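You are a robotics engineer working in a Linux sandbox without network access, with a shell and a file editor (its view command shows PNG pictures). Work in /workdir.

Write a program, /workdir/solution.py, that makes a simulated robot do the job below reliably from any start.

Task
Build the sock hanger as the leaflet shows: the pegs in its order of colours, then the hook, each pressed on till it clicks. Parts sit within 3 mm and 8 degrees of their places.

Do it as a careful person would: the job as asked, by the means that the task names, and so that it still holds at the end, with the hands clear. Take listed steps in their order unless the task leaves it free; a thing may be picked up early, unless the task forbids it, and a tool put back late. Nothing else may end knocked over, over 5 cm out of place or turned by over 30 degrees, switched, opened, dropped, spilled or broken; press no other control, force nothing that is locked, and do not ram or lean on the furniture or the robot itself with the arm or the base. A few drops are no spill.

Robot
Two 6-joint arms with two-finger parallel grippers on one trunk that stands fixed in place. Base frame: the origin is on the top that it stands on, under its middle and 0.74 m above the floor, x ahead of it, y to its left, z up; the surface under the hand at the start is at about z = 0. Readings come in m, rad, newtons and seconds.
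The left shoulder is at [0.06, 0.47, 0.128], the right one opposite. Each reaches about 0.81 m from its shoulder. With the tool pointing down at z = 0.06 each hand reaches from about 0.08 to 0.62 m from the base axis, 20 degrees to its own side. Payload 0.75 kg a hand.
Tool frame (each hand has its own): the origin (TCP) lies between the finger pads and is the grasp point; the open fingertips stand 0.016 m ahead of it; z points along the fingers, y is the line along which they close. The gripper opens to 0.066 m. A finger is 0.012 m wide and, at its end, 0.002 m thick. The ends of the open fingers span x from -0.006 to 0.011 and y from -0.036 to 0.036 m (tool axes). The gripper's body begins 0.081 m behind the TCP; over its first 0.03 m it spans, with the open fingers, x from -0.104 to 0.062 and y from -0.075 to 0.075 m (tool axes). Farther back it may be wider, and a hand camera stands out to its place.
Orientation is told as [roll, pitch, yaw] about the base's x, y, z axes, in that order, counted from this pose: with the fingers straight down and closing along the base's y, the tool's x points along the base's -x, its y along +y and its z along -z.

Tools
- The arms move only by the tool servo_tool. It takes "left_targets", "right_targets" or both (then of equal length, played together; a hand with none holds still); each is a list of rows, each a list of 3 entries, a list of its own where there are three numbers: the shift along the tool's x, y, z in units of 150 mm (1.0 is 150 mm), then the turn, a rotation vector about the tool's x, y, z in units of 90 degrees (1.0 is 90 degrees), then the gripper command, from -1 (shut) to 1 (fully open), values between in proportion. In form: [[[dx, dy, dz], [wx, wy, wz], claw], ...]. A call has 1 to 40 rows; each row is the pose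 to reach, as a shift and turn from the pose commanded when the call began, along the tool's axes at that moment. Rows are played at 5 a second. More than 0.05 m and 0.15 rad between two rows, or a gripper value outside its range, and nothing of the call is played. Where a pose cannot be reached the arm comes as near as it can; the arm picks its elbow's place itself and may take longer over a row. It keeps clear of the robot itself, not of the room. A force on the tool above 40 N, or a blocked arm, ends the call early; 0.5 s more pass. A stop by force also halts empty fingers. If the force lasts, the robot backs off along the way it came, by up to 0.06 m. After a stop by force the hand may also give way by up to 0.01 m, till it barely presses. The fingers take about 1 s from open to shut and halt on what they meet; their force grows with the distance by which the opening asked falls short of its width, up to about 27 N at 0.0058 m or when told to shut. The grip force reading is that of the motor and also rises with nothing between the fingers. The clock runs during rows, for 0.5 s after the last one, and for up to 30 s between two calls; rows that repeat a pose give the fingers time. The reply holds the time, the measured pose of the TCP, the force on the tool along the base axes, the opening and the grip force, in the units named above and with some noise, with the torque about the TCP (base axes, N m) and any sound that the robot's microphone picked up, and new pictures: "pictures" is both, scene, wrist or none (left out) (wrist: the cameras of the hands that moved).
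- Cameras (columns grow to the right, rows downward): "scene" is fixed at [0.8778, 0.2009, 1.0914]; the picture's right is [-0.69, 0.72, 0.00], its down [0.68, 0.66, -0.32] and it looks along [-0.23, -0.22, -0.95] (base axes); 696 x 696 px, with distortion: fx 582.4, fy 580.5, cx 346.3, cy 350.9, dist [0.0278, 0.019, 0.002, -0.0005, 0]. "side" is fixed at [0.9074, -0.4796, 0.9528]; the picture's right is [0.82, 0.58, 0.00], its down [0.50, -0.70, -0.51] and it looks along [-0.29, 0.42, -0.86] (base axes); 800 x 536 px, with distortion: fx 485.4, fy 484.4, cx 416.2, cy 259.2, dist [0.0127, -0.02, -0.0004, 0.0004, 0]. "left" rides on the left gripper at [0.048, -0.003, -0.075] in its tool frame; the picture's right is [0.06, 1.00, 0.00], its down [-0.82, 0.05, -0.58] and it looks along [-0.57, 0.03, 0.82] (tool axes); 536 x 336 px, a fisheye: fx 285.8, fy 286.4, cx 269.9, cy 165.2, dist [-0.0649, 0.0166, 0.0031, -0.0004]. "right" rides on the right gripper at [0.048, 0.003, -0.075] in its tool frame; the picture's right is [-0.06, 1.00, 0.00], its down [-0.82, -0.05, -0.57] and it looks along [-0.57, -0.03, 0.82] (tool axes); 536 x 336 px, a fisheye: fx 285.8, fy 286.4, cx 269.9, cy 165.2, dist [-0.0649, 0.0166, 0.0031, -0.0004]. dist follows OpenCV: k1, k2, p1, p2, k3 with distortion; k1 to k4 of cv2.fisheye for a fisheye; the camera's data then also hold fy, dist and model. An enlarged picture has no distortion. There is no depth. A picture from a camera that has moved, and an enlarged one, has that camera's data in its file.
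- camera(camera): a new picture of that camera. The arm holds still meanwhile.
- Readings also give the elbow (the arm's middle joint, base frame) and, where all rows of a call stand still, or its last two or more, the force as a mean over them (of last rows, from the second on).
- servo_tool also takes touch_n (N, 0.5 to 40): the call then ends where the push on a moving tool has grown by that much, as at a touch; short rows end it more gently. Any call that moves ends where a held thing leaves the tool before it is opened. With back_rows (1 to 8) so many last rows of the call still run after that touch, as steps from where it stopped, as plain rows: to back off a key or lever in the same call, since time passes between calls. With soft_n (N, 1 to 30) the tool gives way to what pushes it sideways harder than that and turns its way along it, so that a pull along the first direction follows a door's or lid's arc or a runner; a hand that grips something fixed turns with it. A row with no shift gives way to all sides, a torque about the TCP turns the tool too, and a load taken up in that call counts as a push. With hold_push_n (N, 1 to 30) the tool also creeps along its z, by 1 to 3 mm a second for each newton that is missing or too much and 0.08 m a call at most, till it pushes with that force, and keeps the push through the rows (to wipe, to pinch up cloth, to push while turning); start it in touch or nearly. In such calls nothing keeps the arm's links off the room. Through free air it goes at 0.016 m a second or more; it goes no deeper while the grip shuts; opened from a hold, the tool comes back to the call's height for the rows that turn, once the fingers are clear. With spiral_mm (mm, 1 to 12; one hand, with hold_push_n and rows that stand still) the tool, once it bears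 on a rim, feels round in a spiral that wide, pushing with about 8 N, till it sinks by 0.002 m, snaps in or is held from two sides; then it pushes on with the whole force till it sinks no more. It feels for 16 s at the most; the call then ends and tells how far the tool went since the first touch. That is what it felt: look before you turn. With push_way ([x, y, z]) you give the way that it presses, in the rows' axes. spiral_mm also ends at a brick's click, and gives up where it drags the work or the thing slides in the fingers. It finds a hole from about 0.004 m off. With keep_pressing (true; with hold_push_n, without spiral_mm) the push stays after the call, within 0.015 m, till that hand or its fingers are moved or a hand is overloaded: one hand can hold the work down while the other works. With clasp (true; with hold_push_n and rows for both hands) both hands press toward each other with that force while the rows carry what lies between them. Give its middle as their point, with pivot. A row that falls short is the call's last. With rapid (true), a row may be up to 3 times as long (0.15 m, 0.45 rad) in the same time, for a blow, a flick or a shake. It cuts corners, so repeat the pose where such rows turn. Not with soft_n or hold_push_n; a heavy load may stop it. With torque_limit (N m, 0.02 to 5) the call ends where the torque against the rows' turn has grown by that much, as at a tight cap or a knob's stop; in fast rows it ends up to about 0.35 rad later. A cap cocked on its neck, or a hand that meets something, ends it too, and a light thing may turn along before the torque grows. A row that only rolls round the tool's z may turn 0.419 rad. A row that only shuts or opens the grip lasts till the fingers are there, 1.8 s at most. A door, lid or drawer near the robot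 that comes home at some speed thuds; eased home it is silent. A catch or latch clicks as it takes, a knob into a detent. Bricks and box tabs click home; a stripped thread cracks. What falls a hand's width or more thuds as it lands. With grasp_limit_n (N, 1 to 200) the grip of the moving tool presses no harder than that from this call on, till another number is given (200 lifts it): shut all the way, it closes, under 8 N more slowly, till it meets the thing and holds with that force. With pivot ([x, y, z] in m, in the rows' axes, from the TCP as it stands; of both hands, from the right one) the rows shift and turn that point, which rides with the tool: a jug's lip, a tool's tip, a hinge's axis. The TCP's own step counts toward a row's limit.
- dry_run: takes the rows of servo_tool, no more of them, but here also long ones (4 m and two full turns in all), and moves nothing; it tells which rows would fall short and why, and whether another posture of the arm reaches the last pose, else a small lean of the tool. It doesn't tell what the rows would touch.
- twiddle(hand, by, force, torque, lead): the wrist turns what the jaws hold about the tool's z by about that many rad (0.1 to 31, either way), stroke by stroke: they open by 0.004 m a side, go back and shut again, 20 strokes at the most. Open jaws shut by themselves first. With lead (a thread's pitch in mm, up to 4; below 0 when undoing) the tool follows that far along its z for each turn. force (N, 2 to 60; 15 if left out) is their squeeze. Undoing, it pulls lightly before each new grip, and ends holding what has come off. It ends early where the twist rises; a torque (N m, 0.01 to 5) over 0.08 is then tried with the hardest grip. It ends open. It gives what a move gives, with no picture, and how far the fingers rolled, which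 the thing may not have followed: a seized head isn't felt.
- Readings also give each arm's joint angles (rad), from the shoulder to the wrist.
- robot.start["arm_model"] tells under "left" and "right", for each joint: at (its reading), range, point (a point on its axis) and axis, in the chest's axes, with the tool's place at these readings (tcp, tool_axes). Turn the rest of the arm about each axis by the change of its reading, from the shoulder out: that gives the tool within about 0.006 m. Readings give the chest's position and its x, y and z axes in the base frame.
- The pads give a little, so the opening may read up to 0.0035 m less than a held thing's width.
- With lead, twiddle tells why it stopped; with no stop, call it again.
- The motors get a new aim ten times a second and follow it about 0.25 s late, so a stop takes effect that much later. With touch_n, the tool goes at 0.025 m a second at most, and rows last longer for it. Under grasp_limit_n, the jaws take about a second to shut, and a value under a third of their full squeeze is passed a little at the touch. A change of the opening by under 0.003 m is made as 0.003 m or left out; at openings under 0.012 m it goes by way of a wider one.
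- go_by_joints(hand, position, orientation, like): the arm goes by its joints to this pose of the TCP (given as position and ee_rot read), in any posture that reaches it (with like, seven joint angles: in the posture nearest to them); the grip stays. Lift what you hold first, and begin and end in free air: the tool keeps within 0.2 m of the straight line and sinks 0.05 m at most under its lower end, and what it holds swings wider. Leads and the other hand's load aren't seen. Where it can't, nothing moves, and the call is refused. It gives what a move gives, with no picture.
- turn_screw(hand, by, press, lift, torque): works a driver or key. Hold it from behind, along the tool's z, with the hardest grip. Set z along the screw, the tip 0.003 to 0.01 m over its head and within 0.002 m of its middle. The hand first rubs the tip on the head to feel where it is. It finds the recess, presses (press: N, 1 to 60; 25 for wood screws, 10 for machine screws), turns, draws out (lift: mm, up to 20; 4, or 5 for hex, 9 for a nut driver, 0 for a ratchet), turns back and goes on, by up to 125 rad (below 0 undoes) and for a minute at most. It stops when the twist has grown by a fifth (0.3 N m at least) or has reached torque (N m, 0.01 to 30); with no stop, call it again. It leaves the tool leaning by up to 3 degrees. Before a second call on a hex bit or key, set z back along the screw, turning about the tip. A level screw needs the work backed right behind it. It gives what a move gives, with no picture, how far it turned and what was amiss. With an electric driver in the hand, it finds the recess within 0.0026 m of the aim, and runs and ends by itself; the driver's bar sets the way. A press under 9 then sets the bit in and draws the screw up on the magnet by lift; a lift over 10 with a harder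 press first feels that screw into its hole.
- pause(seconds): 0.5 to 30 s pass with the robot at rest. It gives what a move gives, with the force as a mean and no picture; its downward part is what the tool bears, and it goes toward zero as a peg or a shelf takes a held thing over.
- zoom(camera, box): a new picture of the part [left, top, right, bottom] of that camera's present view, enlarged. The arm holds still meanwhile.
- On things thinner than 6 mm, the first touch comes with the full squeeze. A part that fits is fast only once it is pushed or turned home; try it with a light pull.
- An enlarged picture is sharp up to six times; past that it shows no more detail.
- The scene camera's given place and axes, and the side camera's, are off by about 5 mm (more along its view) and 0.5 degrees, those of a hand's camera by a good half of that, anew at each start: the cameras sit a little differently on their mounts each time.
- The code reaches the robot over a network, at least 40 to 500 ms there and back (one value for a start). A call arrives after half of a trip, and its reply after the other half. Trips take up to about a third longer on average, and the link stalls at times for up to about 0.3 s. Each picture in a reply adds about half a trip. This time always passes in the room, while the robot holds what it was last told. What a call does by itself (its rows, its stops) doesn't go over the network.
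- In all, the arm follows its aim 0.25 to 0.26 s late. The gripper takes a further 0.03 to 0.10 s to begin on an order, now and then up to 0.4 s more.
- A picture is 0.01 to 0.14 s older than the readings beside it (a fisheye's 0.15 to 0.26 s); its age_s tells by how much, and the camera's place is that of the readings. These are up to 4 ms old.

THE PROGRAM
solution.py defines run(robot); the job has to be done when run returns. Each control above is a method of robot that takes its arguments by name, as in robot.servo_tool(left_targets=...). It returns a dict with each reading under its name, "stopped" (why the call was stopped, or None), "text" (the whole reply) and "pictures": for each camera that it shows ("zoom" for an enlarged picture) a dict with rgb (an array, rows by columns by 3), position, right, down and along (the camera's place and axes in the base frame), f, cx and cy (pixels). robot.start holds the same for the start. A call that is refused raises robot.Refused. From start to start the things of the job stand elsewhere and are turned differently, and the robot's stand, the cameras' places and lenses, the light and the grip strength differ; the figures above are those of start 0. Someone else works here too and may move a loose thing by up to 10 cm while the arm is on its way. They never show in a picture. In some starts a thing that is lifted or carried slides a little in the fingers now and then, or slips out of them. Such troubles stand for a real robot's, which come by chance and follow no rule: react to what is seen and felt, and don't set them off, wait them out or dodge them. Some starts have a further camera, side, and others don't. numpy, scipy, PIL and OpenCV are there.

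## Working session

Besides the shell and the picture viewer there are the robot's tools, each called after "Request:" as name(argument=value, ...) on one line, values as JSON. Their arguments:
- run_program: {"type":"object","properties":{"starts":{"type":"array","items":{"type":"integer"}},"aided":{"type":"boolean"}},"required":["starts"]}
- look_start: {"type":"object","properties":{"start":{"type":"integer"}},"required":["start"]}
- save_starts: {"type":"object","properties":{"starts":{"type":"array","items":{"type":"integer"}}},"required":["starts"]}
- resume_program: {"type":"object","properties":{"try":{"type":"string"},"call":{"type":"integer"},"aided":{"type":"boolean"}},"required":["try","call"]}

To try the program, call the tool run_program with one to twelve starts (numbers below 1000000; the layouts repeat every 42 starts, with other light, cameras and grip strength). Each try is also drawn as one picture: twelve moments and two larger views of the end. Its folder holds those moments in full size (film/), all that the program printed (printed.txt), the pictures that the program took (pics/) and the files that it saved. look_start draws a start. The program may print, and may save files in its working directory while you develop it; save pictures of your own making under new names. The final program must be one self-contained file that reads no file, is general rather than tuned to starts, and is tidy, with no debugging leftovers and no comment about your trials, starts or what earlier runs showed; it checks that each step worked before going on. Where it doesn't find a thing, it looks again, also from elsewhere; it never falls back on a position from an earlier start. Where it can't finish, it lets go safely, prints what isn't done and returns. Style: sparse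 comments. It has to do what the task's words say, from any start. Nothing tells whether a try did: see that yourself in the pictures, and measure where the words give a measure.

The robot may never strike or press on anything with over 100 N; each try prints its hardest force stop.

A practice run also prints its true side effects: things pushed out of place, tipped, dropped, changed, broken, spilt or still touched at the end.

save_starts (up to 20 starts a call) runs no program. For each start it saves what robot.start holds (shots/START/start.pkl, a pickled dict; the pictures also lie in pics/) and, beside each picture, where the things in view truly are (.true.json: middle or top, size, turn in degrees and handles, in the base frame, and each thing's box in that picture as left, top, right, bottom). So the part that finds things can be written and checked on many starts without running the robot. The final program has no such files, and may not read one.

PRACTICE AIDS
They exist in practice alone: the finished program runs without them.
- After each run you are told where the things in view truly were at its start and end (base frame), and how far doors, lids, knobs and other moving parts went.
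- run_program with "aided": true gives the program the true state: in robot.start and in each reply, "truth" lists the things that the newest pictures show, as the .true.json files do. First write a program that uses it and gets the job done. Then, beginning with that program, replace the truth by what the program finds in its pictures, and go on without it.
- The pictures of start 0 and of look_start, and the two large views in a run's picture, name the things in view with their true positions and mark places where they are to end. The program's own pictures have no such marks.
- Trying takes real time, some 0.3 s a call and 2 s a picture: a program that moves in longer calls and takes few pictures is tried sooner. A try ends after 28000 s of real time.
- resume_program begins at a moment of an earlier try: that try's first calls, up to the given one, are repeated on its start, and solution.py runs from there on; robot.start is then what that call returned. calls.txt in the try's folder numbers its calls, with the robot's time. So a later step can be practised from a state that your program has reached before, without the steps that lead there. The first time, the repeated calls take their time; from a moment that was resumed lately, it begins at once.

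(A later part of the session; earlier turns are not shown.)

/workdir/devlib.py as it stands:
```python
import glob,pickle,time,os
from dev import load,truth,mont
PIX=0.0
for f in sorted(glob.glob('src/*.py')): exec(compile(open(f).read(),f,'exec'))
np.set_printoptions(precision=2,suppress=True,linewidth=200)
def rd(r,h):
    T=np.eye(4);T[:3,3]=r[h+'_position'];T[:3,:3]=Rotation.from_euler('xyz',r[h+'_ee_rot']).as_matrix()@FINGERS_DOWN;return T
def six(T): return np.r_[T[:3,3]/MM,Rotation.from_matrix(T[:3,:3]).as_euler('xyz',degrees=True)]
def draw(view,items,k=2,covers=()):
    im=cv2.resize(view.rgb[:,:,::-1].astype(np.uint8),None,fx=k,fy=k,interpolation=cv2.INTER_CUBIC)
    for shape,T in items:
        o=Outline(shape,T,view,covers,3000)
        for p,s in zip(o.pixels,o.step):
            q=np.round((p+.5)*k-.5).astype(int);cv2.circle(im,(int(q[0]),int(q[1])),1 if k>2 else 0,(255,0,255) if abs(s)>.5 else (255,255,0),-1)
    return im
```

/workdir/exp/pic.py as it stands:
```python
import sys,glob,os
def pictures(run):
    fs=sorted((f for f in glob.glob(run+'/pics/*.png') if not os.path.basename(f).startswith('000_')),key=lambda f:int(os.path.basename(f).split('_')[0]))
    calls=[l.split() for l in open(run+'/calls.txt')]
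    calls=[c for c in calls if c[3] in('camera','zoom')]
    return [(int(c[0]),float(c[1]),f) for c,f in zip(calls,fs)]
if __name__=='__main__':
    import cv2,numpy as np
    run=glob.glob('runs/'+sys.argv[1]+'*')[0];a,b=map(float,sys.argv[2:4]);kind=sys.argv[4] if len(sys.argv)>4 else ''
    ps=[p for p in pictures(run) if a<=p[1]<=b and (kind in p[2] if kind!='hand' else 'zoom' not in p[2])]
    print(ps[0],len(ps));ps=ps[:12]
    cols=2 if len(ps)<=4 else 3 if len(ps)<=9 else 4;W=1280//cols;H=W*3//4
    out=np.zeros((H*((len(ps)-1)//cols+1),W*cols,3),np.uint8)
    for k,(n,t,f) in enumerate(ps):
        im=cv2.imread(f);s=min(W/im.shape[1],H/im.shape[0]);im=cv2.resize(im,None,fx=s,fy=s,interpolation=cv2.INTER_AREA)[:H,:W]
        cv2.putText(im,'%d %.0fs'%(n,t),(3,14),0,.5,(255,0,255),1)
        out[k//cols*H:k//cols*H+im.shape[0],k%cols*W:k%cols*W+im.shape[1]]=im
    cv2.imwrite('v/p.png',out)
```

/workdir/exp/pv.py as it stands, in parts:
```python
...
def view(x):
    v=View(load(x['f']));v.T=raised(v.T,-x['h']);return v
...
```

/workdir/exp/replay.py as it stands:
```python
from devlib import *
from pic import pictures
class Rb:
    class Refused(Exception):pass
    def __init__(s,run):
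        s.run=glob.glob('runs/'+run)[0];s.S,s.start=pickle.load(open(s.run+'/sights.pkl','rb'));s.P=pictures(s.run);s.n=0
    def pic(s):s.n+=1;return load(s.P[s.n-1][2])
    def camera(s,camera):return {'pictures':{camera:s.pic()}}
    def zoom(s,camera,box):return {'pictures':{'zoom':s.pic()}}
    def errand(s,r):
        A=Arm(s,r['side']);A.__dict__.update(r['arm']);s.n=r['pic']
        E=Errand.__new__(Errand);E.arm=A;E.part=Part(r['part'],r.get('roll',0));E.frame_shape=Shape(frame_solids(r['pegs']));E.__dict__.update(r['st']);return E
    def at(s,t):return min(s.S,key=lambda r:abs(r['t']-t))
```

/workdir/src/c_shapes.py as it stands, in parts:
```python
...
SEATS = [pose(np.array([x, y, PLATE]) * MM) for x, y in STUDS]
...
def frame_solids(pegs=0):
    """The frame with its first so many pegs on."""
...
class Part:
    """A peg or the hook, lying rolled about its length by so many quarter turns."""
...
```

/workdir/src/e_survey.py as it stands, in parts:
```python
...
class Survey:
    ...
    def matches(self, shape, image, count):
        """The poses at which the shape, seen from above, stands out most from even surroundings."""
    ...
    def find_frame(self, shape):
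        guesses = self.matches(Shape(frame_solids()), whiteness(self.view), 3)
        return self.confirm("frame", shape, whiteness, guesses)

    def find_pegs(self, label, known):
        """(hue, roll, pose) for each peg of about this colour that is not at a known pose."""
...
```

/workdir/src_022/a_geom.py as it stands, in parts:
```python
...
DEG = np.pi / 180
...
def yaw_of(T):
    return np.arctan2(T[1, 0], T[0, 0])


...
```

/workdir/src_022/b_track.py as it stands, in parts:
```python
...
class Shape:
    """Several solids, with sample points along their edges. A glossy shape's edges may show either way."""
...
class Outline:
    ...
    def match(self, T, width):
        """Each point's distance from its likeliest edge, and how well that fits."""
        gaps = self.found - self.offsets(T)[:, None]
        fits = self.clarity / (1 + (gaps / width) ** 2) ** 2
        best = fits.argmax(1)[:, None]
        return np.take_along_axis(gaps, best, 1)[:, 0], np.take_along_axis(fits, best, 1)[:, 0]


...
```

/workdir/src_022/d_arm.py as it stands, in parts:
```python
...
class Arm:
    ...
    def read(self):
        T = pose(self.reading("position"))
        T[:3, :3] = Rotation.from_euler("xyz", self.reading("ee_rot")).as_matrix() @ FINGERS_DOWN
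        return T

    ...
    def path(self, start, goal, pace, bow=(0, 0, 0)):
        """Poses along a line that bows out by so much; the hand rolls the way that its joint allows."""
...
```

```bash
cd /workdir && cat src/a_geom.py src/b_track.py src/d_arm.py
```

```text
"""Builds the sock hanger: the pegs in the leaflet's order of colours, then the hook."""
import contextlib
import itertools
import operator

import cv2
import numpy as np
from scipy.optimize import linear_sum_assignment
from scipy.signal import find_peaks
from scipy.spatial import ConvexHull
from scipy.spatial.transform import Rotation

MM = 0.001
DEG = np.pi / 180
REACH = 0.6  # from shoulder to wrist
FINGERS_DOWN = np.diag([-1.0, 1.0, -1.0])
inv = np.linalg.inv
norm = np.linalg.norm
first = operator.itemgetter(0)


class Trouble(Exception):
    """A step did not work."""


class HemmedIn(Trouble):
    """Something beside a part kept the fingers from it."""


# ---------------------------------------------------------------- poses

def pose(position=(0, 0, 0), turn=(0, 0, 0)):
    T = np.eye(4)
    T[:3, :3] = Rotation.from_rotvec(turn).as_matrix()
    T[:3, 3] = position
    return T


def flat_pose(x, y, z, yaw):
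    return pose((x, y, z), (0, 0, yaw))


def raised(T, height):
    return pose((0, 0, height)) @ T


def swung(T, angle):
    """Turned about the vertical through its own origin."""
    return flat_pose(*T[:3, 3], angle) @ pose(-T[:3, 3]) @ T


def apply(T, points):
    return np.asarray(points) @ T[:3, :3].T + T[:3, 3]


def turn_of(T):
    return Rotation.from_matrix(T[:3, :3]).as_rotvec()


def yaw_of(T):
    return np.arctan2(T[1, 0], T[0, 0])


def apart(A, B):
    return norm(A[:2, 3] - B[:2, 3])


def wrap(angle):
    return (angle + np.pi) % (2 * np.pi) - np.pi


def between(A, B, share):
    T = A @ pose(turn=share * turn_of(inv(A) @ B))
    T[:3, 3] = A[:3, 3] + share * (B[:3, 3] - A[:3, 3])
    return T


def box_distance(points, low, high):
    outside = np.maximum(low - points, points - high)
    return (norm(np.maximum(outside, 0), axis=1) + np.minimum(outside.max(1), 0)).min()


class Chain:
    """Kinematics and bulk of one arm."""

    LINK = ((-0.024, -0.052, -0.024), (0.32, 0.052, 0.024))
    HAND = [((-0.104, -0.075, -0.12), (0.062, 0.075, -0.07)), ((-0.03, -0.04, -0.22), (0.03, 0.04, -0.03))]

    def __init__(self, start, side):
        model = start["arm_model"][side]
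        chest = np.eye(4)
        chest[:3, :3] = np.array(start["chest axes"]).T
        chest[:3, 3] = start["chest position"]
        self.used = [i for i, axis in enumerate(model["axis"]) if norm(axis) > 0.5]
        self.zero = np.array(model["at"])[self.used]
        self.limits = np.array(model["range"])[self.used] + (0.03, -0.03)
        self.points = apply(chest, model["point"])[self.used]
        self.axes = np.array(model["axis"])[self.used] @ chest[:3, :3].T
        self.axes /= norm(self.axes, axis=1, keepdims=True)
        tool_turn = Rotation.from_matrix(np.array(model["tool_axes"]).T).as_rotvec()
        self.tool = chest @ pose(model["tcp"], tool_turn)
        self.shoulder = self.points[1]
        self.upper = norm(self.points[2] - self.points[1])
        self.fore = norm(self.points[4] - self.points[2])
        self.hand = norm(self.tool[:3, 3] - self.points[4])

    def forward(self, angles):
        """The tool's pose and its Jacobian."""
        T, points, axes = np.eye(4), [], []
        for point, axis, angle in zip(self.points, self.axes, angles - self.zero):
            points.append(apply(T, point))
            axes.append(T[:3, :3] @ axis)
            step = pose(turn=axis * angle)
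            step[:3, 3] = point - step[:3, :3] @ point
            T = T @ step
        T = T @ self.tool
        return T, np.hstack([np.cross(axes, T[:3, 3] - points), axes]).T

    def solve(self, goal, angles):
        for _ in range(40):
            T, jacobian = self.forward(angles)
            error = np.r_[goal[:3, 3] - T[:3, 3], turn_of(goal @ inv(T))]
            if norm(error) < 1e-6:
                break
            step = np.linalg.solve(jacobian.T @ jacobian + 1e-5 * np.eye(6), jacobian.T @ error)
            angles = angles + step / max(1, abs(step).max() / 0.2)
        return angles

    def span(self, tool):
        """From the shoulder to the wrist."""
        return tool[:3, 3] - self.hand * tool[:3, 2] - self.shoulder

    def headings(self, tool):
        """Which way the arm points, and how far the hand is rolled from that."""
        bearing = np.arctan2(*self.span(tool)[1::-1])
        return bearing, wrap(np.arctan2(-tool[0, 1] - tool[1, 0], tool[1, 1] - tool[0, 0]) - bearing)

    def margin(self, tool, obstacle):
        """How far the arm stays from the obstacle's points and from its own limits."""
        span = self.span(tool)
        length = norm(span)
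        spare = min(2 * (REACH - length), length - 0.2, 0.1 * (2.85 - abs(self.headings(tool)[1])))
        if spare < 0:
            return spare
        side = np.array([-span[1], span[0], 0]) / norm(span[:2])
        along = (length ** 2 + self.upper ** 2 - self.fore ** 2) / (2 * length)
        elbow = (along * span + np.sqrt(self.upper ** 2 - along ** 2) * np.cross(span, side)) / length
        bend = np.arccos(tool[:3, 2] @ (span - elbow) / self.fore)
        spare = min(spare, 0.1 * (bend - 0.2), 0.2 * (2.12 - bend))
        for link, taper in ((-elbow, 0), (span - elbow, 0.11)):
            axis = link / norm(link)
            points = (obstacle - self.shoulder - elbow) @ np.array([axis, side, np.cross(axis, side)]).T
            points[:, 1] = abs(points[:, 1]) + taper * points[:, 0].clip(0, 0.2)
            spare = min(spare, box_distance(points, *self.LINK))
        points = apply(inv(tool), obstacle)
        return min(spare, *(box_distance(points, *box) for box in self.HAND))


# ---------------------------------------------------------------- fitting shapes to pictures

class Solid:
    """A convex body between two outlines; level is how strongly it shows in its cue map."""

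    def __init__(self, low, high, level=1.0, weight=1.0):
        low, high = np.array(low, float) * MM, np.array(high, float) * MM
        self.corners = np.vstack([low, high])
        self.planes = np.unique(np.round(ConvexHull(self.corners).equations, 7), axis=0)
        self.edges = [*zip(low, np.roll(low, 1, 0)), *zip(high, np.roll(high, 1, 0)), *zip(low, high)]
        self.level, self.weight = level, weight

    def moved(self, T):
        return Solid(*np.split(apply(T, self.corners) / MM, 2), self.level, self.weight)


class Shape:
    """Several solids, with sample points along their edges. A glossy shape's edges may show either way."""

    def __init__(self, solids, spacing=1.0, glossy=False):
        self.solids, self.glossy = solids, glossy
        self.planes = np.zeros((len(solids), max(len(s.planes) for s in solids), 4), np.float32)
        self.planes[..., 3] = -1
        points, ways, weights = [], [], []
        for planes, solid in zip(self.planes, solids):
            planes[:len(solid.planes)] = solid.planes
            for a, b in solid.edges if solid.weight else []:
                count = int(norm(b - a) / (spacing * MM) * solid.weight)
                for share in (np.arange(count) + 1) / (count + 1):
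                    points.append(a + share * (b - a))
                    ways.append((b - a) / norm(b - a))
                    weights.append(solid.weight)
        self.points, self.ways, self.weights = np.array(points), np.array(ways), np.array(weights)
        self.levels = np.array([s.level for s in solids] + [0.0])
        self.corners = np.vstack([s.corners for s in solids])
        self.middle = (self.corners.min(0) + self.corners.max(0)) * (0.5, 0.5, 0)

    def cast(self, T, origin, rays):
        """For each ray the distance, the solid (-1: none) and the normal of the face that it hits."""
        planes = self.planes
        start = planes[..., :3] @ apply(inv(T), origin).astype(np.float32) + planes[..., 3]
        slope = planes[..., :3] @ (rays @ T[:3, :3]).T.astype(np.float32)
        slope[abs(slope) < 1e-9] = 1e-9
        cross = -start[..., None] / slope
        entries = np.where(slope < 0, cross, -np.inf)
        entry = entries.max(1)
        entry[(entry > np.where(slope > 0, cross, np.inf).min(1)) | (entry < 0)] = np.inf
        solid, each = entry.argmin(0), np.arange(len(rays))
        distance = entry[solid, each]
        normal = planes[solid, entries[solid, :, each].argmax(1), :3]
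        missed = np.isinf(distance)
        return distance, np.where(missed, -1, solid), normal * ~missed[:, None]


class View:
    """A picture with its camera."""

    def __init__(self, picture, T=None):
        self.rgb = picture["rgb"].astype(np.float32)
        self.size = np.array(self.rgb.shape[1::-1])
        self.focal = np.array([picture["f"], picture.get("fy", picture["f"])])
        self.centre = np.array([picture["cx"], picture["cy"]]) - 0.5
        self.fisheye = np.r_[picture["dist"][::-1], 1] if picture.get("model") == "fisheye" else None
        if T is None:
            axes = np.array([picture["right"], picture["down"], picture["along"]]).T
            T = pose(picture["position"], Rotation.from_matrix(axes).as_rotvec())
        self.T = T

    def project(self, points):
        x, y, z = np.moveaxis((points - self.T[:3, 3]) @ self.T[:3, :3], -1, 0)
        if self.fisheye is None:
            scale = 1 / np.maximum(z, 1e-4)
        else:
            r = np.hypot(x, y) + 1e-12
            angle = np.minimum(np.arctan2(r, z), 1.5)
            scale = angle * np.polyval(self.fisheye, angle ** 2) / r
        return np.stack([x * scale, y * scale], -1) * self.focal + self.centre

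    def shows(self, pixels, margin=2):
        inside = ((pixels > margin) & (pixels < self.size - 1 - margin)).all(-1)
        if self.fisheye is not None:
            inside &= norm((pixels - self.centre) / self.focal, axis=-1) < 0.95
        return inside


def sample(image, pixels):
    pixels = pixels.astype(np.float32)
    return cv2.remap(image, pixels[..., 0], pixels[..., 1], cv2.INTER_LINEAR, borderMode=cv2.BORDER_REPLICATE)


def blur(image, sigma):
    return cv2.GaussianBlur(image, (0, 0), sigma)


class Outline:
    """The edge points of a shape that a view shows; step is the rise of the cue across each."""

    def __init__(self, shape, T, view, covers=(), most=1200):
        origin = view.T[:3, 3]
        points = apply(T, shape.points)
        index = np.flatnonzero(view.shows(view.project(points)))
        self.stride = len(index) // (2 * most) + 1
        index = index[::self.stride]
        points = points[index]
        distance = norm(points - origin, axis=1)
        rays = (points - origin) / distance[:, None]
        across = np.cross(rays, shape.ways[index] @ T[:3, :3].T)
        keep = norm(across, axis=1) > 0.25
        across /= norm(across, axis=1, keepdims=True) + 1e-9
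        (d0, s0, n0), (d1, s1, n1) = (shape.cast(T, origin, rays + across * (side / distance[:, None]))
                                      for side in (-0.05 * MM, 0.05 * MM))
        d0, d1 = np.minimum(d0, 9), np.minimum(d1, 9)
        keep &= abs(np.minimum(d0, d1) - distance) < 0.6 * MM
        keep &= ((n0 * n1).sum(1) < 0.6) | (abs(d0 - d1) > 2 * MM)
        for (cover, place), side in itertools.product(covers, (-0.6 * MM, 0.6 * MM)):
            wide = rays + across * (side / distance[:, None])
            keep &= cover.cast(place, origin, wide)[0] > distance - 0.5 * MM
        self.view, self.index = view, index[keep]
        self.points, self.weights = shape.points[self.index], shape.weights[self.index]
        self.pixels = view.project(points[keep])
        normals = view.project((points + across * 0.1 * MM)[keep]) - self.pixels
        self.scale = norm(normals, axis=1) / (0.1 * MM)
        self.normals = normals / norm(normals, axis=1, keepdims=True)
        self.step = (shape.levels[s1] - shape.levels[s0])[keep]

    def offsets(self, T):
        return ((self.view.project(apply(T, self.points)) - self.pixels) * self.normals).sum(1)

    def find_edges(self, image, reach):
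        """Notes the three clearest edges within reach (pixels) of each point, in a cue map or a picture."""
        signed = image.ndim == 2
        pitch = max(0.5, reach / 12)
        steps = np.arange(-reach - 2 * pitch, reach + 2.01 * pitch, pitch)
        line = self.pixels[:, None] + steps[None, :, None] * self.normals[:, None]
        along = self.normals[:, None, ::-1] * (1, -1) * max(1.0, pitch)
        profile = sum(sample(image, line + k * along) for k in (-1, 0, 1)) / 3
        slope = profile[:, 2:] - profile[:, :-2]
        slope = slope * np.where(abs(self.step) > 0.5, self.step, 0)[:, None] if signed else norm(slope, axis=2)
        before, here, after = slope[:, :-2], slope[:, 1:-1], slope[:, 2:]
        peaks = np.where((here > before) & (here >= after), here, 0).clip(0)
        places = steps[2:-2] + pitch * (after - before) / np.maximum(4 * here - 2 * before - 2 * after, 1e-6)
        best = np.argsort(-peaks, 1)[:, :3]
        peaks = np.take_along_axis(peaks, best, 1)
        self.found = np.take_along_axis(places, best, 1).clip(-2 * reach, 2 * reach)
        clear = 0.06 if signed else 5.0
        self.clarity = peaks ** 2 / (peaks ** 2 + clear ** 2) * np.sqrt(peaks / (peaks[:, :1] + 1e-9))

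    def match(self, T, width):
        """Each point's distance from its likeliest edge, and how well that fits."""
        gaps = self.found - self.offsets(T)[:, None]
        fits = self.clarity / (1 + (gaps / width) ** 2) ** 2
        best = fits.argmax(1)[:, None]
        return np.take_along_axis(gaps, best, 1)[:, 0], np.take_along_axis(fits, best, 1)[:, 0]


class Fit:
    """The pose of a shape in one or more views, within a spread about a guess."""

    def __init__(self, shape, guess, views, cue, spread, covers=(), pivot=np.eye(4)):
        self.shape, self.views, self.covers = shape, views, covers
        self.cues = [cue(view) for view in views]
        self.base, self.back = guess @ pivot, inv(pivot)
        self.spread = np.array(spread) * np.repeat([MM, DEG], 3)
        self.x = np.zeros(6)
        self.quality = self.evidence = 0.0

    def at(self, x):
        return self.base @ pose(x[:3], x[3:]) @ self.back

    @property
    def T(self):
        return self.at(self.x)

    def outlines(self, most):
        pairs = [(Outline(self.shape, self.T, view, self.covers, most), cue)
                 for view, cue in zip(self.views, self.cues)]
        return [pair for pair in pairs if len(pair[0].points) > 12]

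    def search(self, reach, turn, pitch):
        """Tries all shifts and turns in the shape's plane."""
        shifts = np.arange(-reach, reach + pitch / 2, pitch)
        shifts = np.array([(x, y, 0) for x in shifts for y in shifts])
        best = (0, self.x)
        for outline, cue in self.outlines(300)[:1]:
            cue = blur(cue, max(0.6, 0.35 * pitch * np.median(outline.scale)))
            used = (abs(outline.step) > 0.5) | self.shape.glossy
            across = (outline.normals * np.copysign(0.7 * pitch * outline.scale, outline.step)[:, None])[used]
            for angle in np.linspace(-turn, turn, 2 * int(turn / (2.5 * DEG)) + 1) if used.any() else []:
                x = self.x + [0, 0, 0, 0, 0, angle]
                points = apply(self.at(x), outline.points[used])
                pixels = outline.view.project(points + (shifts @ self.base[:3, :3].T)[:, None])
                rise = sample(cue, pixels + across) - sample(cue, pixels - across)
                rise = abs(rise) if self.shape.glossy else rise
                score = (np.tanh(4 * rise) * outline.view.shows(pixels)).mean(1)
                if score.max() > best[0]:
                    best = (score.max(), x + np.r_[shifts[score.argmax()], 0, 0, 0])
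        self.x = best[1]
        return self

    def refine(self, reaches=(4, 2, 1)):
        """Closes in on the cue's edges within these reaches (mm), then on all edges of the picture."""
        for reach in [*reaches, 0, 0]:
            pairs = self.outlines(400 if reach else 1000)
            for outline, cue in pairs:
                outline.reach = max(2.0, (reach or 0.45) * MM * np.median(outline.scale))
                image = cue if reach and not self.shape.glossy else outline.view.rgb
                outline.find_edges(blur(image, max(0.7, outline.reach / 10)), outline.reach)
            self.last = [outline for outline, _ in pairs]
            for share in (0.9, 0.6, 0.45, 0.35):
                self.adjust(share)
        fits = [o.match(self.T, 0.6 * o.reach)[1][abs(o.step) > 0.5] for o in self.last]
        self.quality = sum(f.sum() for f in fits) / (sum(map(len, fits)) + 10)
        self.evidence = sum(o.stride * (f - 0.35).sum() for o, f in zip(self.last, fits))
        return self

    def persist(self, good, reaches=(3, 1.5, 1), axes=(4, 2, 0, 3), sizes=(1, 2, 3.5)):
        """Refines from ever more distant first guesses until the fit is good, and keeps the best."""
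        steps = np.diag([3 * MM, 2 * MM, 4 * MM, 7 * DEG, 8 * DEG, 3 * DEG])[list(axes)]
        best = (-1, 0, self.x)
        for self.x in [self.x, *(self.x + k * step for n in sizes for step in steps for k in (n, -n))]:
            self.refine(reaches)
            best = max(best, (self.quality, self.evidence, self.x), key=first)
            if self.quality > good:
                break
        self.quality, self.evidence, self.x = best
        return self

    def adjust(self, share):
        normal, pull = np.diag(self.spread ** -2.0), -self.x / self.spread ** 2
        T = self.T
        nudged = [self.at(self.x + 1e-5 * way) for way in np.eye(6)]
        for outline in self.last:
            width = share * outline.reach
            gaps, fits = outline.match(T, width)
            jacobian = (np.array([outline.offsets(N) for N in nudged]) - outline.offsets(T)) / 1e-5
            weighted = jacobian * fits * outline.weights / (2 * width) ** 2
            normal, pull = normal + weighted @ jacobian.T, pull + weighted @ gaps
        self.x = self.x + np.linalg.solve(normal, pull)


# ---------------------------------------------------------------- the arms

WIDE_OPEN = 0.066


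class Arm:
    """An arm whose joints sag and stick, steered by its readings and its hand camera."""

    PLAY = np.array([0.005, 0.012, 0.006, 0.002, 0.001, 0.004])
    STIFFNESS = np.array([100.0, 250.0, 250.0, 80.0, 80.0, 30.0])

    def __init__(self, robot, side):
        self.robot, self.side = robot, side
        self.sign = 1 if side == "left" else -1
        self.chain = Chain(robot.start, side)
        self.reply, self.sounds = robot.start, ""
        self.mount = inv(self.read) @ View(robot.start["pictures"][side]).T
        self.error, self.has_seen_frame = np.zeros((2, 3)), False
        self.aim, self.slack, self.bias = self.angles, np.zeros(6), np.zeros(6)
        self.opening = self.reading("gripper_width")

    def call(self, control, **arguments):
        try:
            reply = getattr(self.robot, control)(**arguments)
        except self.robot.Refused as refusal:
            raise Trouble(f"the {self.side} arm refused: {refusal}") from refusal
        self.sounds += str(reply.get("heard") or "")
        return reply

    def reading(self, name):
        return np.array(self.reply[f"{self.side}_{name}"])

    @property
    def angles(self):
        return self.reading("joint angles")[self.chain.used]

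    @property
    def push(self):
        return self.reading("force")[2]

    @property
    def read(self):
        T = pose(self.reading("position"))
        T[:3, :3] = Rotation.from_euler("xyz", self.reading("ee_rot")).as_matrix() @ FINGERS_DOWN
        return T

    @property
    def T(self):
        """Where the tool is, with what the camera has shown of the readings' error."""
        return self.erring(self.read, self.error)

    def erring(self, T, error):
        shift, turn = apply(flat_pose(0, 0, 0, self.chain.headings(T)[0]), error)
        return pose(T[:3, 3] + shift, turn) @ pose(-T[:3, 3]) @ T

    def correct(self, seen, actual):
        T, read = actual @ inv(seen) @ self.T, self.read
        error = [T[:3, 3] - read[:3, 3], turn_of(T @ inv(read))]
        self.error = apply(flat_pose(0, 0, 0, -self.chain.headings(read)[0]), error)

    def look(self):
        pictures = [self.call("camera", camera=self.side)["pictures"][self.side],
                    self.call("zoom", camera=self.side, box=[150, 10, 390, 240])["pictures"]["zoom"]]
        return [View(picture, self.T @ self.mount) for picture in pictures]

    def cover(self):
        return fingers(self.reading("gripper_width"), 60), self.T

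    def calibrate(self):
        """Finds how the camera sits on the hand from the open fingers in its picture."""
        for x, y, z in ((0.45, 0.4, 0.12), (0.36, 0.45, 0.1), (0.5, 0.33, 0.1), (0.45, 0.5, 0.16)):
            shape, views = fingers(self.reading("gripper_width")), self.look()
            fits = (Fit(shape, self.T @ pose((0, 0, depth * MM)), views, darkness, (4, 4, 4, 0.3, 0.3, 0.3))
                    for depth in range(-12, 13, 4))
            fit = max((fit.search(14 * MM, 0, MM).refine((3, 2, 1)) for fit in fits), key=lambda fit: fit.quality)
            if fit.quality > 0.8:
                self.mount = inv(fit.T) @ self.T @ self.mount
                return
            self.travel(pose((x, y * self.sign, z), (0, np.pi, 0)))
        raise Trouble(f"the {self.side} camera does not show its fingers")

    def anchor(self):
        """Orders the present pose anew by its joints, so that the aim is known."""
        read = self.read
        orientation = Rotation.from_matrix(read[:3, :3] @ FINGERS_DOWN).as_euler("xyz")
        self.reply = self.call("go_by_joints", hand=self.side, position=read[:3, 3].tolist(),
                               orientation=orientation.tolist(), like=self.reading("joint angles").tolist())
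        self.aim, self.bias = self.chain.solve(read, self.angles), np.zeros(6)

    def play(self, aims, rest=2):
        claw = float(np.clip(2 * self.opening / WIDE_OPEN - 1, -1, 1))
        aims = list(np.clip([*aims, *[aims[-1]] * rest], *self.chain.limits.T))
        while aims:
            batch, aims = aims[:40], aims[40:]
            origin = inv(self.chain.forward(self.aim)[0])
            steps = [origin @ self.chain.forward(aim)[0] for aim in batch]
            rows = [[(step[:3, 3] / 0.15).tolist(), (turn_of(step) / (90 * DEG)).tolist(), claw] for step in steps]
            self.reply = self.call("servo_tool", **{f"{self.side}_targets": rows})
            self.aim = batch[-1]
            if self.reply["stopped"]:
                self.aim = self.aim_for(self.T, self.angles)
                raise Trouble(f"the {self.side} arm was stopped: {self.reply['stopped']}")
            if abs(self.aim - self.angles).max() > 0.3:
                self.anchor()
                raise Trouble(f"the {self.side} arm fell short")

    def set_fingers(self, opening):
        self.opening = opening
        self.play([self.aim])

    def ramp(self, aim, pace=10 * MM, start=None):
        start = self.aim if start is None else start
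        move = inv(self.chain.forward(start)[0]) @ self.chain.forward(aim)[0]
        count = int(max(norm(move[:3, 3]) / pace, norm(turn_of(move)) / 0.1)) + 1
        return list(np.linspace(start, aim, count + 1)[1:])

    def sag(self, T):
        return np.array([0, 0.04 * norm(self.chain.span(T)[:2]), 0.009, 0, 0, 0])

    def within_reach(self, goal):
        """The goal, leant about the pads as far as it takes to keep the elbow bent."""
        pad = apply(goal, PAD)
        for _ in range(60):
            x, y, z = self.chain.span(self.erring(goal, -self.error))
            if norm((x, y, z)) < REACH:
                break
            goal = pose(pad, (y * DEG, -x * DEG, 0)) @ pose(-pad) @ goal
        return goal

    def aim_for(self, goal, near):
        read = self.erring(self.within_reach(goal), -self.error)
        wrist = self.chain.span(read)
        read[:3, 3] -= wrist * max(0, 1 - REACH / norm(wrist))
        return self.chain.solve(read, near) - self.sag(read)

    def path(self, start, goal, pace, bow=(0, 0, 0)):
        """Poses along a line that bows out by so much; the hand rolls the way that its joint allows."""
        swing = sum(self.chain.headings(goal)) - sum(self.chain.headings(start))
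        unswung = swung(goal, -swing)
        turn = abs(swing) + norm(turn_of(inv(start) @ unswung))
        count = int(max((norm(goal[:3, 3] - start[:3, 3]) + norm(bow)) / pace, turn / 0.09)) + 1
        return [pose(np.multiply(bow, np.sin(np.pi * share))) @ swung(between(start, unswung, share), share * swing)
                for share in np.linspace(0, 1, count + 1)[1:]]

    def travel(self, goal, obstacle=None, pace=30 * MM):
        """Moves along the straightest line that keeps clear of the obstacle."""
        path = self.path(self.T, goal, pace)
        if obstacle is not None:
            bows = sorted(itertools.product((0, 0.04, 0.08, -0.04), (0,), (0, 0.04, 0.08)), key=norm)
            path = max((self.path(self.T, goal, pace, bow) for bow in bows),
                       key=lambda poses: round(min(0.04, *(self.chain.margin(T, obstacle) for T in poses)), 3))
        aims = [self.aim]
        for T in path:
            aims += self.ramp(self.aim_for(T, aims[-1]), 40 * MM, aims[-1])
        self.play(aims[1:])
        for step in np.diff(aims, axis=0):
            self.slack = np.clip(self.slack + step, -self.PLAY, self.PLAY)

    def rise(self, height):
        self.travel(raised(self.T, height), pace=15 * MM)

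    def park(self, obstacle=None, far=False):
        goal = pose((0.25, 0.7 * self.sign, 0.2) if far else (0.37, 0.6 * self.sign, 0.16), (0, np.pi, 0))
        if norm(goal[:3, 3] - self.T[:3, 3]) > 0.06:
            self.opening = WIDE_OPEN
            self.travel(goal, obstacle, 38 * MM)
            self.anchor()

    def nudge(self, goal):
        """A short, exact move: each joint is aimed beyond its goal by what it sags and sticks."""
        T, goal = self.T, self.within_reach(goal)
        pad = apply(T, PAD)
        jacobian = self.chain.forward(self.angles)[1]
        jacobian[:3] += np.cross(jacobian[3:].T, pad - T[:3, 3]).T
        tolerance = np.array([0.2 * MM, 0.2 * MM, 0.4 * MM, 0.8 * DEG, 0.8 * DEG, 0.5 * DEG])
        error = np.r_[apply(goal, PAD) - pad, turn_of(goal @ inv(T))] / tolerance
        jacobian /= tolerance[:, None]
        step = np.linalg.solve(jacobian.T @ jacobian + np.eye(6) / 0.06 ** 2, jacobian.T @ error)
        at_rest = self.angles - self.sag(T)
        self.bias += 0.2 * (self.aim - self.slack - at_rest - self.bias)
        self.slack = self.PLAY * np.clip(step / 0.003, -1, 1)
        start = at_rest + self.bias + self.slack
        self.play(self.ramp(start + step, 6 * MM, start))

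    def bear_down(self, force):
        """Adds a force straight down by aiming each joint as far beyond as it yields."""
        lever = self.chain.forward(self.angles)[1][2]
        self.play(self.ramp(self.aim - force * lever / self.STIFFNESS, 3 * MM))

    def ease(self):
        """Takes the push off the tool where it is."""
        self.play(self.ramp(self.aim_for(raised(self.T, -MM), self.aim), 5 * MM))
```

```bash
cd /workdir && cat > /tmp/t158.py <<'E'
import sys;sys.path.insert(0,'exp')
from replay import *
R=Rb('022_start158')
print([(k+1,p[1]) for k,p in enumerate(R.P) if 38<=k<=48])
R.n=41-3
S=Survey(R,'scene')
part=Part('orange')
g=S.matches(part.shape,part.cue(S.view),6)
for T in g:print(np.round(T[:2,3]*1e3),round(yaw_of(T)/DEG))
im=np.uint8(S.view.rgb[...,::-1].clip(0,255))
cue=np.uint8((part.cue(S.view)*200).clip(0,255))
cv2.imwrite('v/a.png',np.hstack([im,cv2.cvtColor(cue,cv2.COLOR_GRAY2BGR)]))
print(im.shape)
E
./py /tmp/t158.py
```

```text
[(39, 91.0), (40, 91.6), (41, 95.9), (42, 97.5), (43, 99.3), (44, 101.3), (45, 109.2), (46, 109.5), (47, 113.8), (48, 114.2), (49, 117.9)]
[544. 375.] -11
[ 540. -119.] 11
[ 401. -376.] -101
[ 403. -374.] 79
[ 421. -290.] 79
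[ 615. -420.] -101
(696, 696, 3)
```

View /workdir/v/a.png

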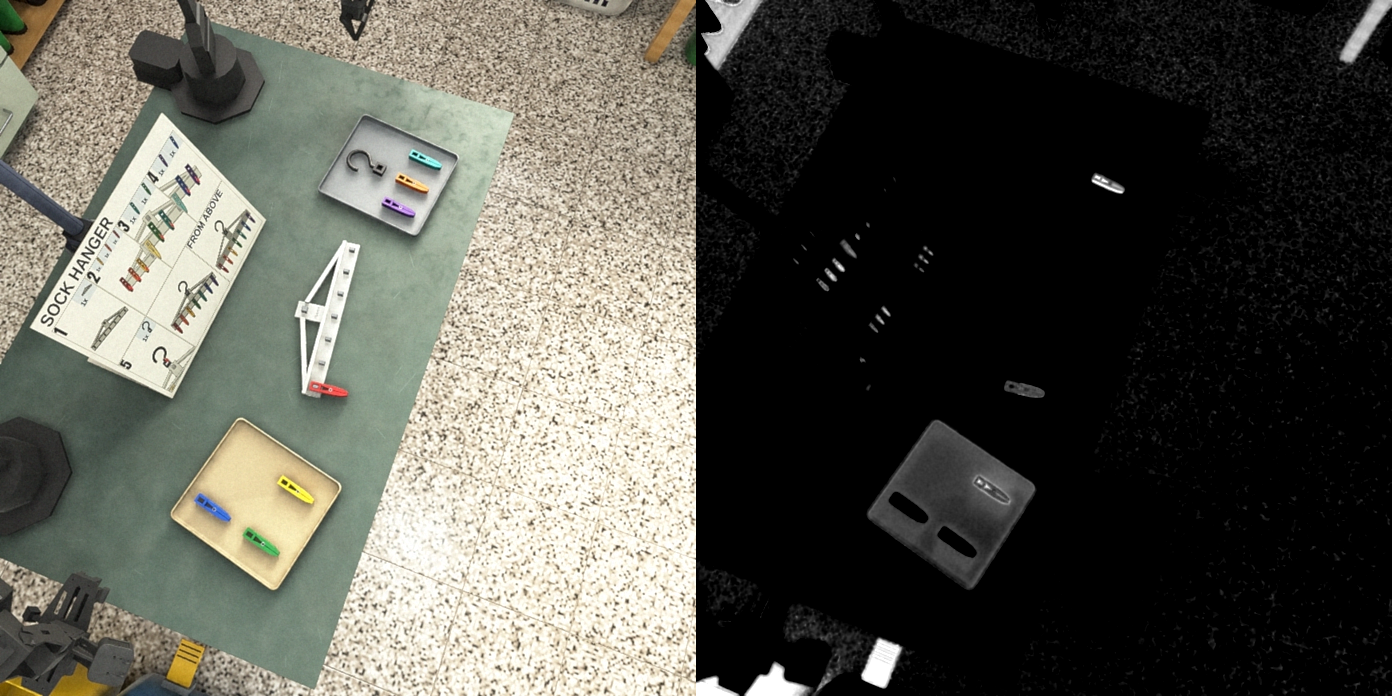

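```bash
cd /workdir && cat >> /tmp/t158.py <<'E'
for h,r,T in S.find_pegs('orange',[g[1]]):print(h,r,np.round(T[:2,3]*1e3))
E
./py /tmp/t158.py | tail -3; cat > exp/qs.py <<'E'
import glob,re,sys,numpy as np
up=[];ro=[]
for f in sorted(glob.glob('runs/0[12]*/log.txt')):
    if int(f[5:8])<15 or '022_start158' in f:continue
    for l in open(f):
        m=re.match(r'   part (\w+) peg \(.*?\) (ROLL\S+)? (.*)',l)
        if not m:continue
        q=[int(re.match(r'\d+',x).group()) for x in m[3].split()]
        if len(q)<6:continue
        (ro if m[2] and m[2]!='ROLL2' else up).append((max(q[-6:]),m[1],f[5:-8],len(q)//6))
up.sort();ro.sort();print(len(up),up[:25]);print(len(ro),ro[:20]);print(np.percentile([u[0] for u in up],[1,5,25,50]))
print([u for u in up if u[3]>1 and u[2].startswith('022')])
E
./py exp/qs.py
```

```text
[ 615. -420.] -101
(696, 696, 3)
41.464355 -1 [ 410. -322.]
630 [(44, 'orange', '022_start156', 2), (44, 'orange', '022_start157', 2), (46, 'blue', '016_start13', 1), (50, 'purple', '016_start48', 1), (52, 'green', '016_start48', 1), (58, 'green', '016_start13', 1), (59, 'green', '015_start0', 1), (59, 'teal', '020_start136', 1), (60, 'green', '015_start0', 1), (60, 'green', '015_start0', 1), (60, 'green', '015_start0', 1), (60, 'green', '015_start0', 1), (60, 'green', '015_start0', 1), (60, 'green', '015_start0', 1), (60, 'green', '015_start0', 1), (60, 'green', '015_start0', 1), (61, 'green', '015_start0', 1), (61, 'green', '015_start0', 1), (61, 'green', '015_start0', 1), (61, 'green', '015_start0', 1), (61, 'green', '015_start0', 1), (61, 'green', '015_start0', 1), (61, 'green', '015_start0', 1), (61, 'green', '015_start0', 1), (61, 'green', '022_start167', 1)]
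35 [(59, 'teal', '016_start60', 1), (60, 'teal', '016_start48', 1), (60, 'teal', '016_start48', 1), (61, 'purple', '015_start34', 1), (65, 'purple', '016_start34', 1), (68, 'purple', '015_start34', 1), (69, 'yellow', '016_start48', 1), (70, 'red', '016_start2', 1), (70, 'red', '016_start2', 1), (70, 'teal', '016_start48', 1), (71, 'purple', '016_start34', 1), (72, 'blue', '016_start34', 1), (73, 'blue', '016_start34', 1), (73, 'yellow', '016_start2', 1), (74, 'blue', '016_start48', 1), (75, 'orange', '016_start34', 1), (76, 'purple', '015_start34', 1), (77, 'purple', '015_start34', 1), (77, 'purple', '015_start87', 1), (77, 'purple', '015_start87', 1)]
[59. 63. 72. 78.]
[(44, 'orange', '022_start156', 2), (44, 'orange', '022_start157', 2), (63, 'orange', '022_start163', 3), (84, 'orange', '022_start145', 4), (85, 'orange', '022_start176', 4)]
```

```bash
cd /workdir && cat > /tmp/t158.py <<'E'
import sys,re;sys.path.insert(0,'exp')
from replay import *
for run in ('158','156','157','163','145','176'):
    R=Rb('022_start'+run)
    L=open(R.run+'/log.txt').read().split('\n')
    for k,l in enumerate(L):
        if l.startswith('   part orange') and len(l.split())>14:break
    n=int(L[k-1].split()[3]);print(run,L[k-1][:40],l[:150])
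    R.n=n-3
    S=Survey(R,L[k-1].split()[1]);F=S.find_frame(Shape(frame_solids(1)))
    try:
        for h,r,T in S.find_pegs('orange',[F@SEATS[0]]):print('   ',h,r,np.round(T[:2,3]*1e3))
    except Exception as e:print('   exc',type(e))
E
./py /tmp/t158.py
```

```text
158 survey scene pic 41 leaflet (200 -22 -3)    part orange peg (410 -321 -103) ROLL-1 78 27x7 40x7 33x7 46x7 37x7 28x7 28x7 29x7 38x7 39x7 29x7 28x7 28x7 39x7 30x7 29x7 42x7
    46.41886 0 [542. 377.]
    42.207855 -1 [ 410. -321.]
156 survey scene pic 41 leaflet (208 -13 -2)    part orange peg (527 372 15)  26x7 84 27x7 27x7 32x7 39x7 27x7 30x7 41x7 29x7 44x7 32x7
    43.607815 0 [527. 372.]
    52.177498 -1 [ 540. -301.]
157 survey scene pic 39 leaflet (199 -44 2)     part orange peg (496 318 -4)  25x7 80 35x7 29x7 53x7 32x7 28x7 29x7 44x7 28x7 40x7 33x7
    42.982754 0 [496. 318.]
    59.593212 1 [ 524. -325.]
163 survey scene pic 41 leaflet (225 9 -7) f    part orange peg (541 374 0)  85 25x7 37x7 35x7 40x7 37x7 15x7 19x7 23x7 24x7 23x7 18x7 63x3 18x7 60x7 25x7 44x7 28x7
    42.57462 0 [541. 374.]
    57.741863 0 [ 558. -259.]
145 survey scene pic 41 leaflet (226 6 -2) f    part orange peg (544 368 -9)  26x7 82 33x7 38x7 33x7 38x7 23x7 25x7 31x7 28x7 27x7 26x7 23x7 24x7 23x7 33x7 35x7 25x7 84 26x7 30x7 31x7 31x7 32x7
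    43.271713 0 [544. 368.]
176 survey scene pic 43 leaflet (225 46 1) f    part orange peg (541 377 5)  80 27x7 38x7 33x7 38x7 30x7 27x7 29x7 41x7 33x7 38x7 33x7 13x7 12x7 5x7 5x7 6x7 5x7 85 28x7 39x7 32x7 39x7 30x7
    52.220512 0 [541. 377.]
```

```bash
cd /workdir && cat exp/hues2.py; cat exp/ed.py; cat mk; time ./py exp/hues2.py | tail -30
```

```text
from devlib import *
import json
rows={}
parts={c:Part(c) for c in HUES}
jaws = np.array([(x, y, 11) for x in range(22, 33) for y in (-5, 5)]) * MM
for d in sorted(glob.glob('shots/*'),key=lambda s:int(s[6:])):
    st=pickle.load(open(d+'/start.pkl','rb'));tr=truth(d[6:])
    for cam in('scene','side'):
        p=dict(st['pictures'][cam]);K=np.array([[p['f'],0,p['cx']-.5],[0,p['fy'],p['cy']-.5],[0,0,1]])
        p['rgb']=cv2.undistort(p['rgb'],K,np.array(p['dist']))
        v=View(p)
        for c,part in parts.items():
            t=tr[c];G=np.stack(np.meshgrid(np.arange(-.07,.07,CELL)+t['centre'][0],np.arange(-.07,.07,CELL)+t['centre'][1],10*MM),-1)[:,:,0]
            import devlib;devlib.GRID=G
            S=Survey.__new__(Survey);S.view=v;S.pixels=v.project(G);S.table=norm(G[...,:2]-t['centre'][:2],axis=2)<.025
            if not v.shows(S.pixels)[20:50,15:55].all():continue
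            l,tp=np.maximum(S.pixels.reshape(-1,2).min(0)-3,0).astype(int);r,b=(S.pixels.reshape(-1,2).max(0)+3).astype(int)
            w=View(p);w.rgb=v.rgb[tp:b,l:r];cue=np.zeros(v.rgb.shape[:2],np.float32);cue[tp:b,l:r]=part.cue(w)
            T=S.matches(part.shape,cue,1)[0]
            col=np.median(sample(v.rgb,v.project(apply(T,jaws))[None]),1)
            h,s=hue_and_saturation([col])
            rows.setdefault((cam,c),[]).append((wrap((h[0,0]-HUES[c])*DEG)/DEG,s[0,0],col.max(),int(d[6:])))
for k,v in rows.items():
    v=np.array(v);o=np.argsort(v[:,0])
    print(k,len(v),'dh',v[o[[0,1,3,len(o)//2,-4,-2,-1]],0].round(0),v[o[[0,-1]],3],'sat',np.sort(v[:,1])[[0,1,3,50]].round(2),v[v[:,1].argmin(),3])
def sub(f,a,b):
    import glob
    f=glob.glob('/workdir/src/'+f+'*')[0] if '/' not in f else f
    s=open(f).read();assert s.count(a)==1,(f,a,s.count(a));open(f,'w').write(s.replace(a,b))
def cut(f,a,b,new):
    import glob
    f=glob.glob('/workdir/src/'+f+'*')[0] if '/' not in f else f
    s=open(f).read();i=s.index(a);j=s.index(b,i) if b else len(s);open(f,'w').write(s[:i]+new+s[j:])
cd /workdir; cat src/*.py exp/tail.py > solution.py; python3 -m py_compile solution.py; python3 -m pyflakes solution.py 2>/dev/null | head
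('scene', 'red') 106 dh [-3. -3. -2.  1.  4.  4.  6.] [5001.    4.] sat [0.49 0.5  0.55 0.62] 4.0
('scene', 'orange') 106 dh [-9. -9. -7. -1.  7.  9. 13.] [5032.   18.] sat [0.3  0.32 0.35 0.52] 11.0
('scene', 'yellow') 106 dh [-6. -5. -5.  0.  5.  5.  7.] [ 1. 45.] sat [0.44 0.5  0.54 0.64] 45.0
('scene', 'green') 106 dh [-22. -18. -10.  -1.   6.   7.   7.] [  16. 5052.] sat [0.36 0.38 0.4  0.48] 5028.0
('scene', 'teal') 106 dh [-9. -8. -6.  0.  5.  5.  6.] [  16. 5041.] sat [0.29 0.29 0.31 0.46] 24.0
('scene', 'blue') 106 dh [-3. -2. -2.  1.  3.  4.  5.] [5040.    8.] sat [0.47 0.49 0.51 0.59] 5028.0
('scene', 'purple') 106 dh [-13. -12. -12.  -3.   8.   9.  11.] [5001. 5012.] sat [0.23 0.23 0.28 0.38] 5035.0
('side', 'red') 106 dh [-5. -3. -2.  1.  3.  4.  4.] [5039. 5012.] sat [0.48 0.49 0.51 0.66] 5047.0
('side', 'orange') 106 dh [-16. -15. -13.  -3.   6.  12.  28.] [5001. 5004.] sat [0.26 0.38 0.48 0.66] 5024.0
('side', 'yellow') 106 dh [-14. -12. -11.  -5.   3.   5.   6.] [   6. 5004.] sat [0.52 0.52 0.55 0.75] 15.0
('side', 'green') 106 dh [-12. -12. -10.  -1.   6.   8.  12.] [  16. 5039.] sat [0.32 0.36 0.41 0.51] 6.0
('side', 'teal') 106 dh [-7. -6. -5.  0.  6.  7.  7.] [ 0. 29.] sat [0.27 0.29 0.37 0.58] 5024.0
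('side', 'blue') 106 dh [-20.  -4.  -3.   1.   3.   4.   5.] [5004.   41.] sat [0.48 0.51 0.53 0.63] 5004.0
('side', 'purple') 106 dh [-17. -16. -13.  -4.   6.   9.  15.] [5001. 5004.] sat [0.23 0.27 0.33 0.5 ] 5024.0
real	2m7.783s
user	2m6.420s
sys	0m1.224s
```

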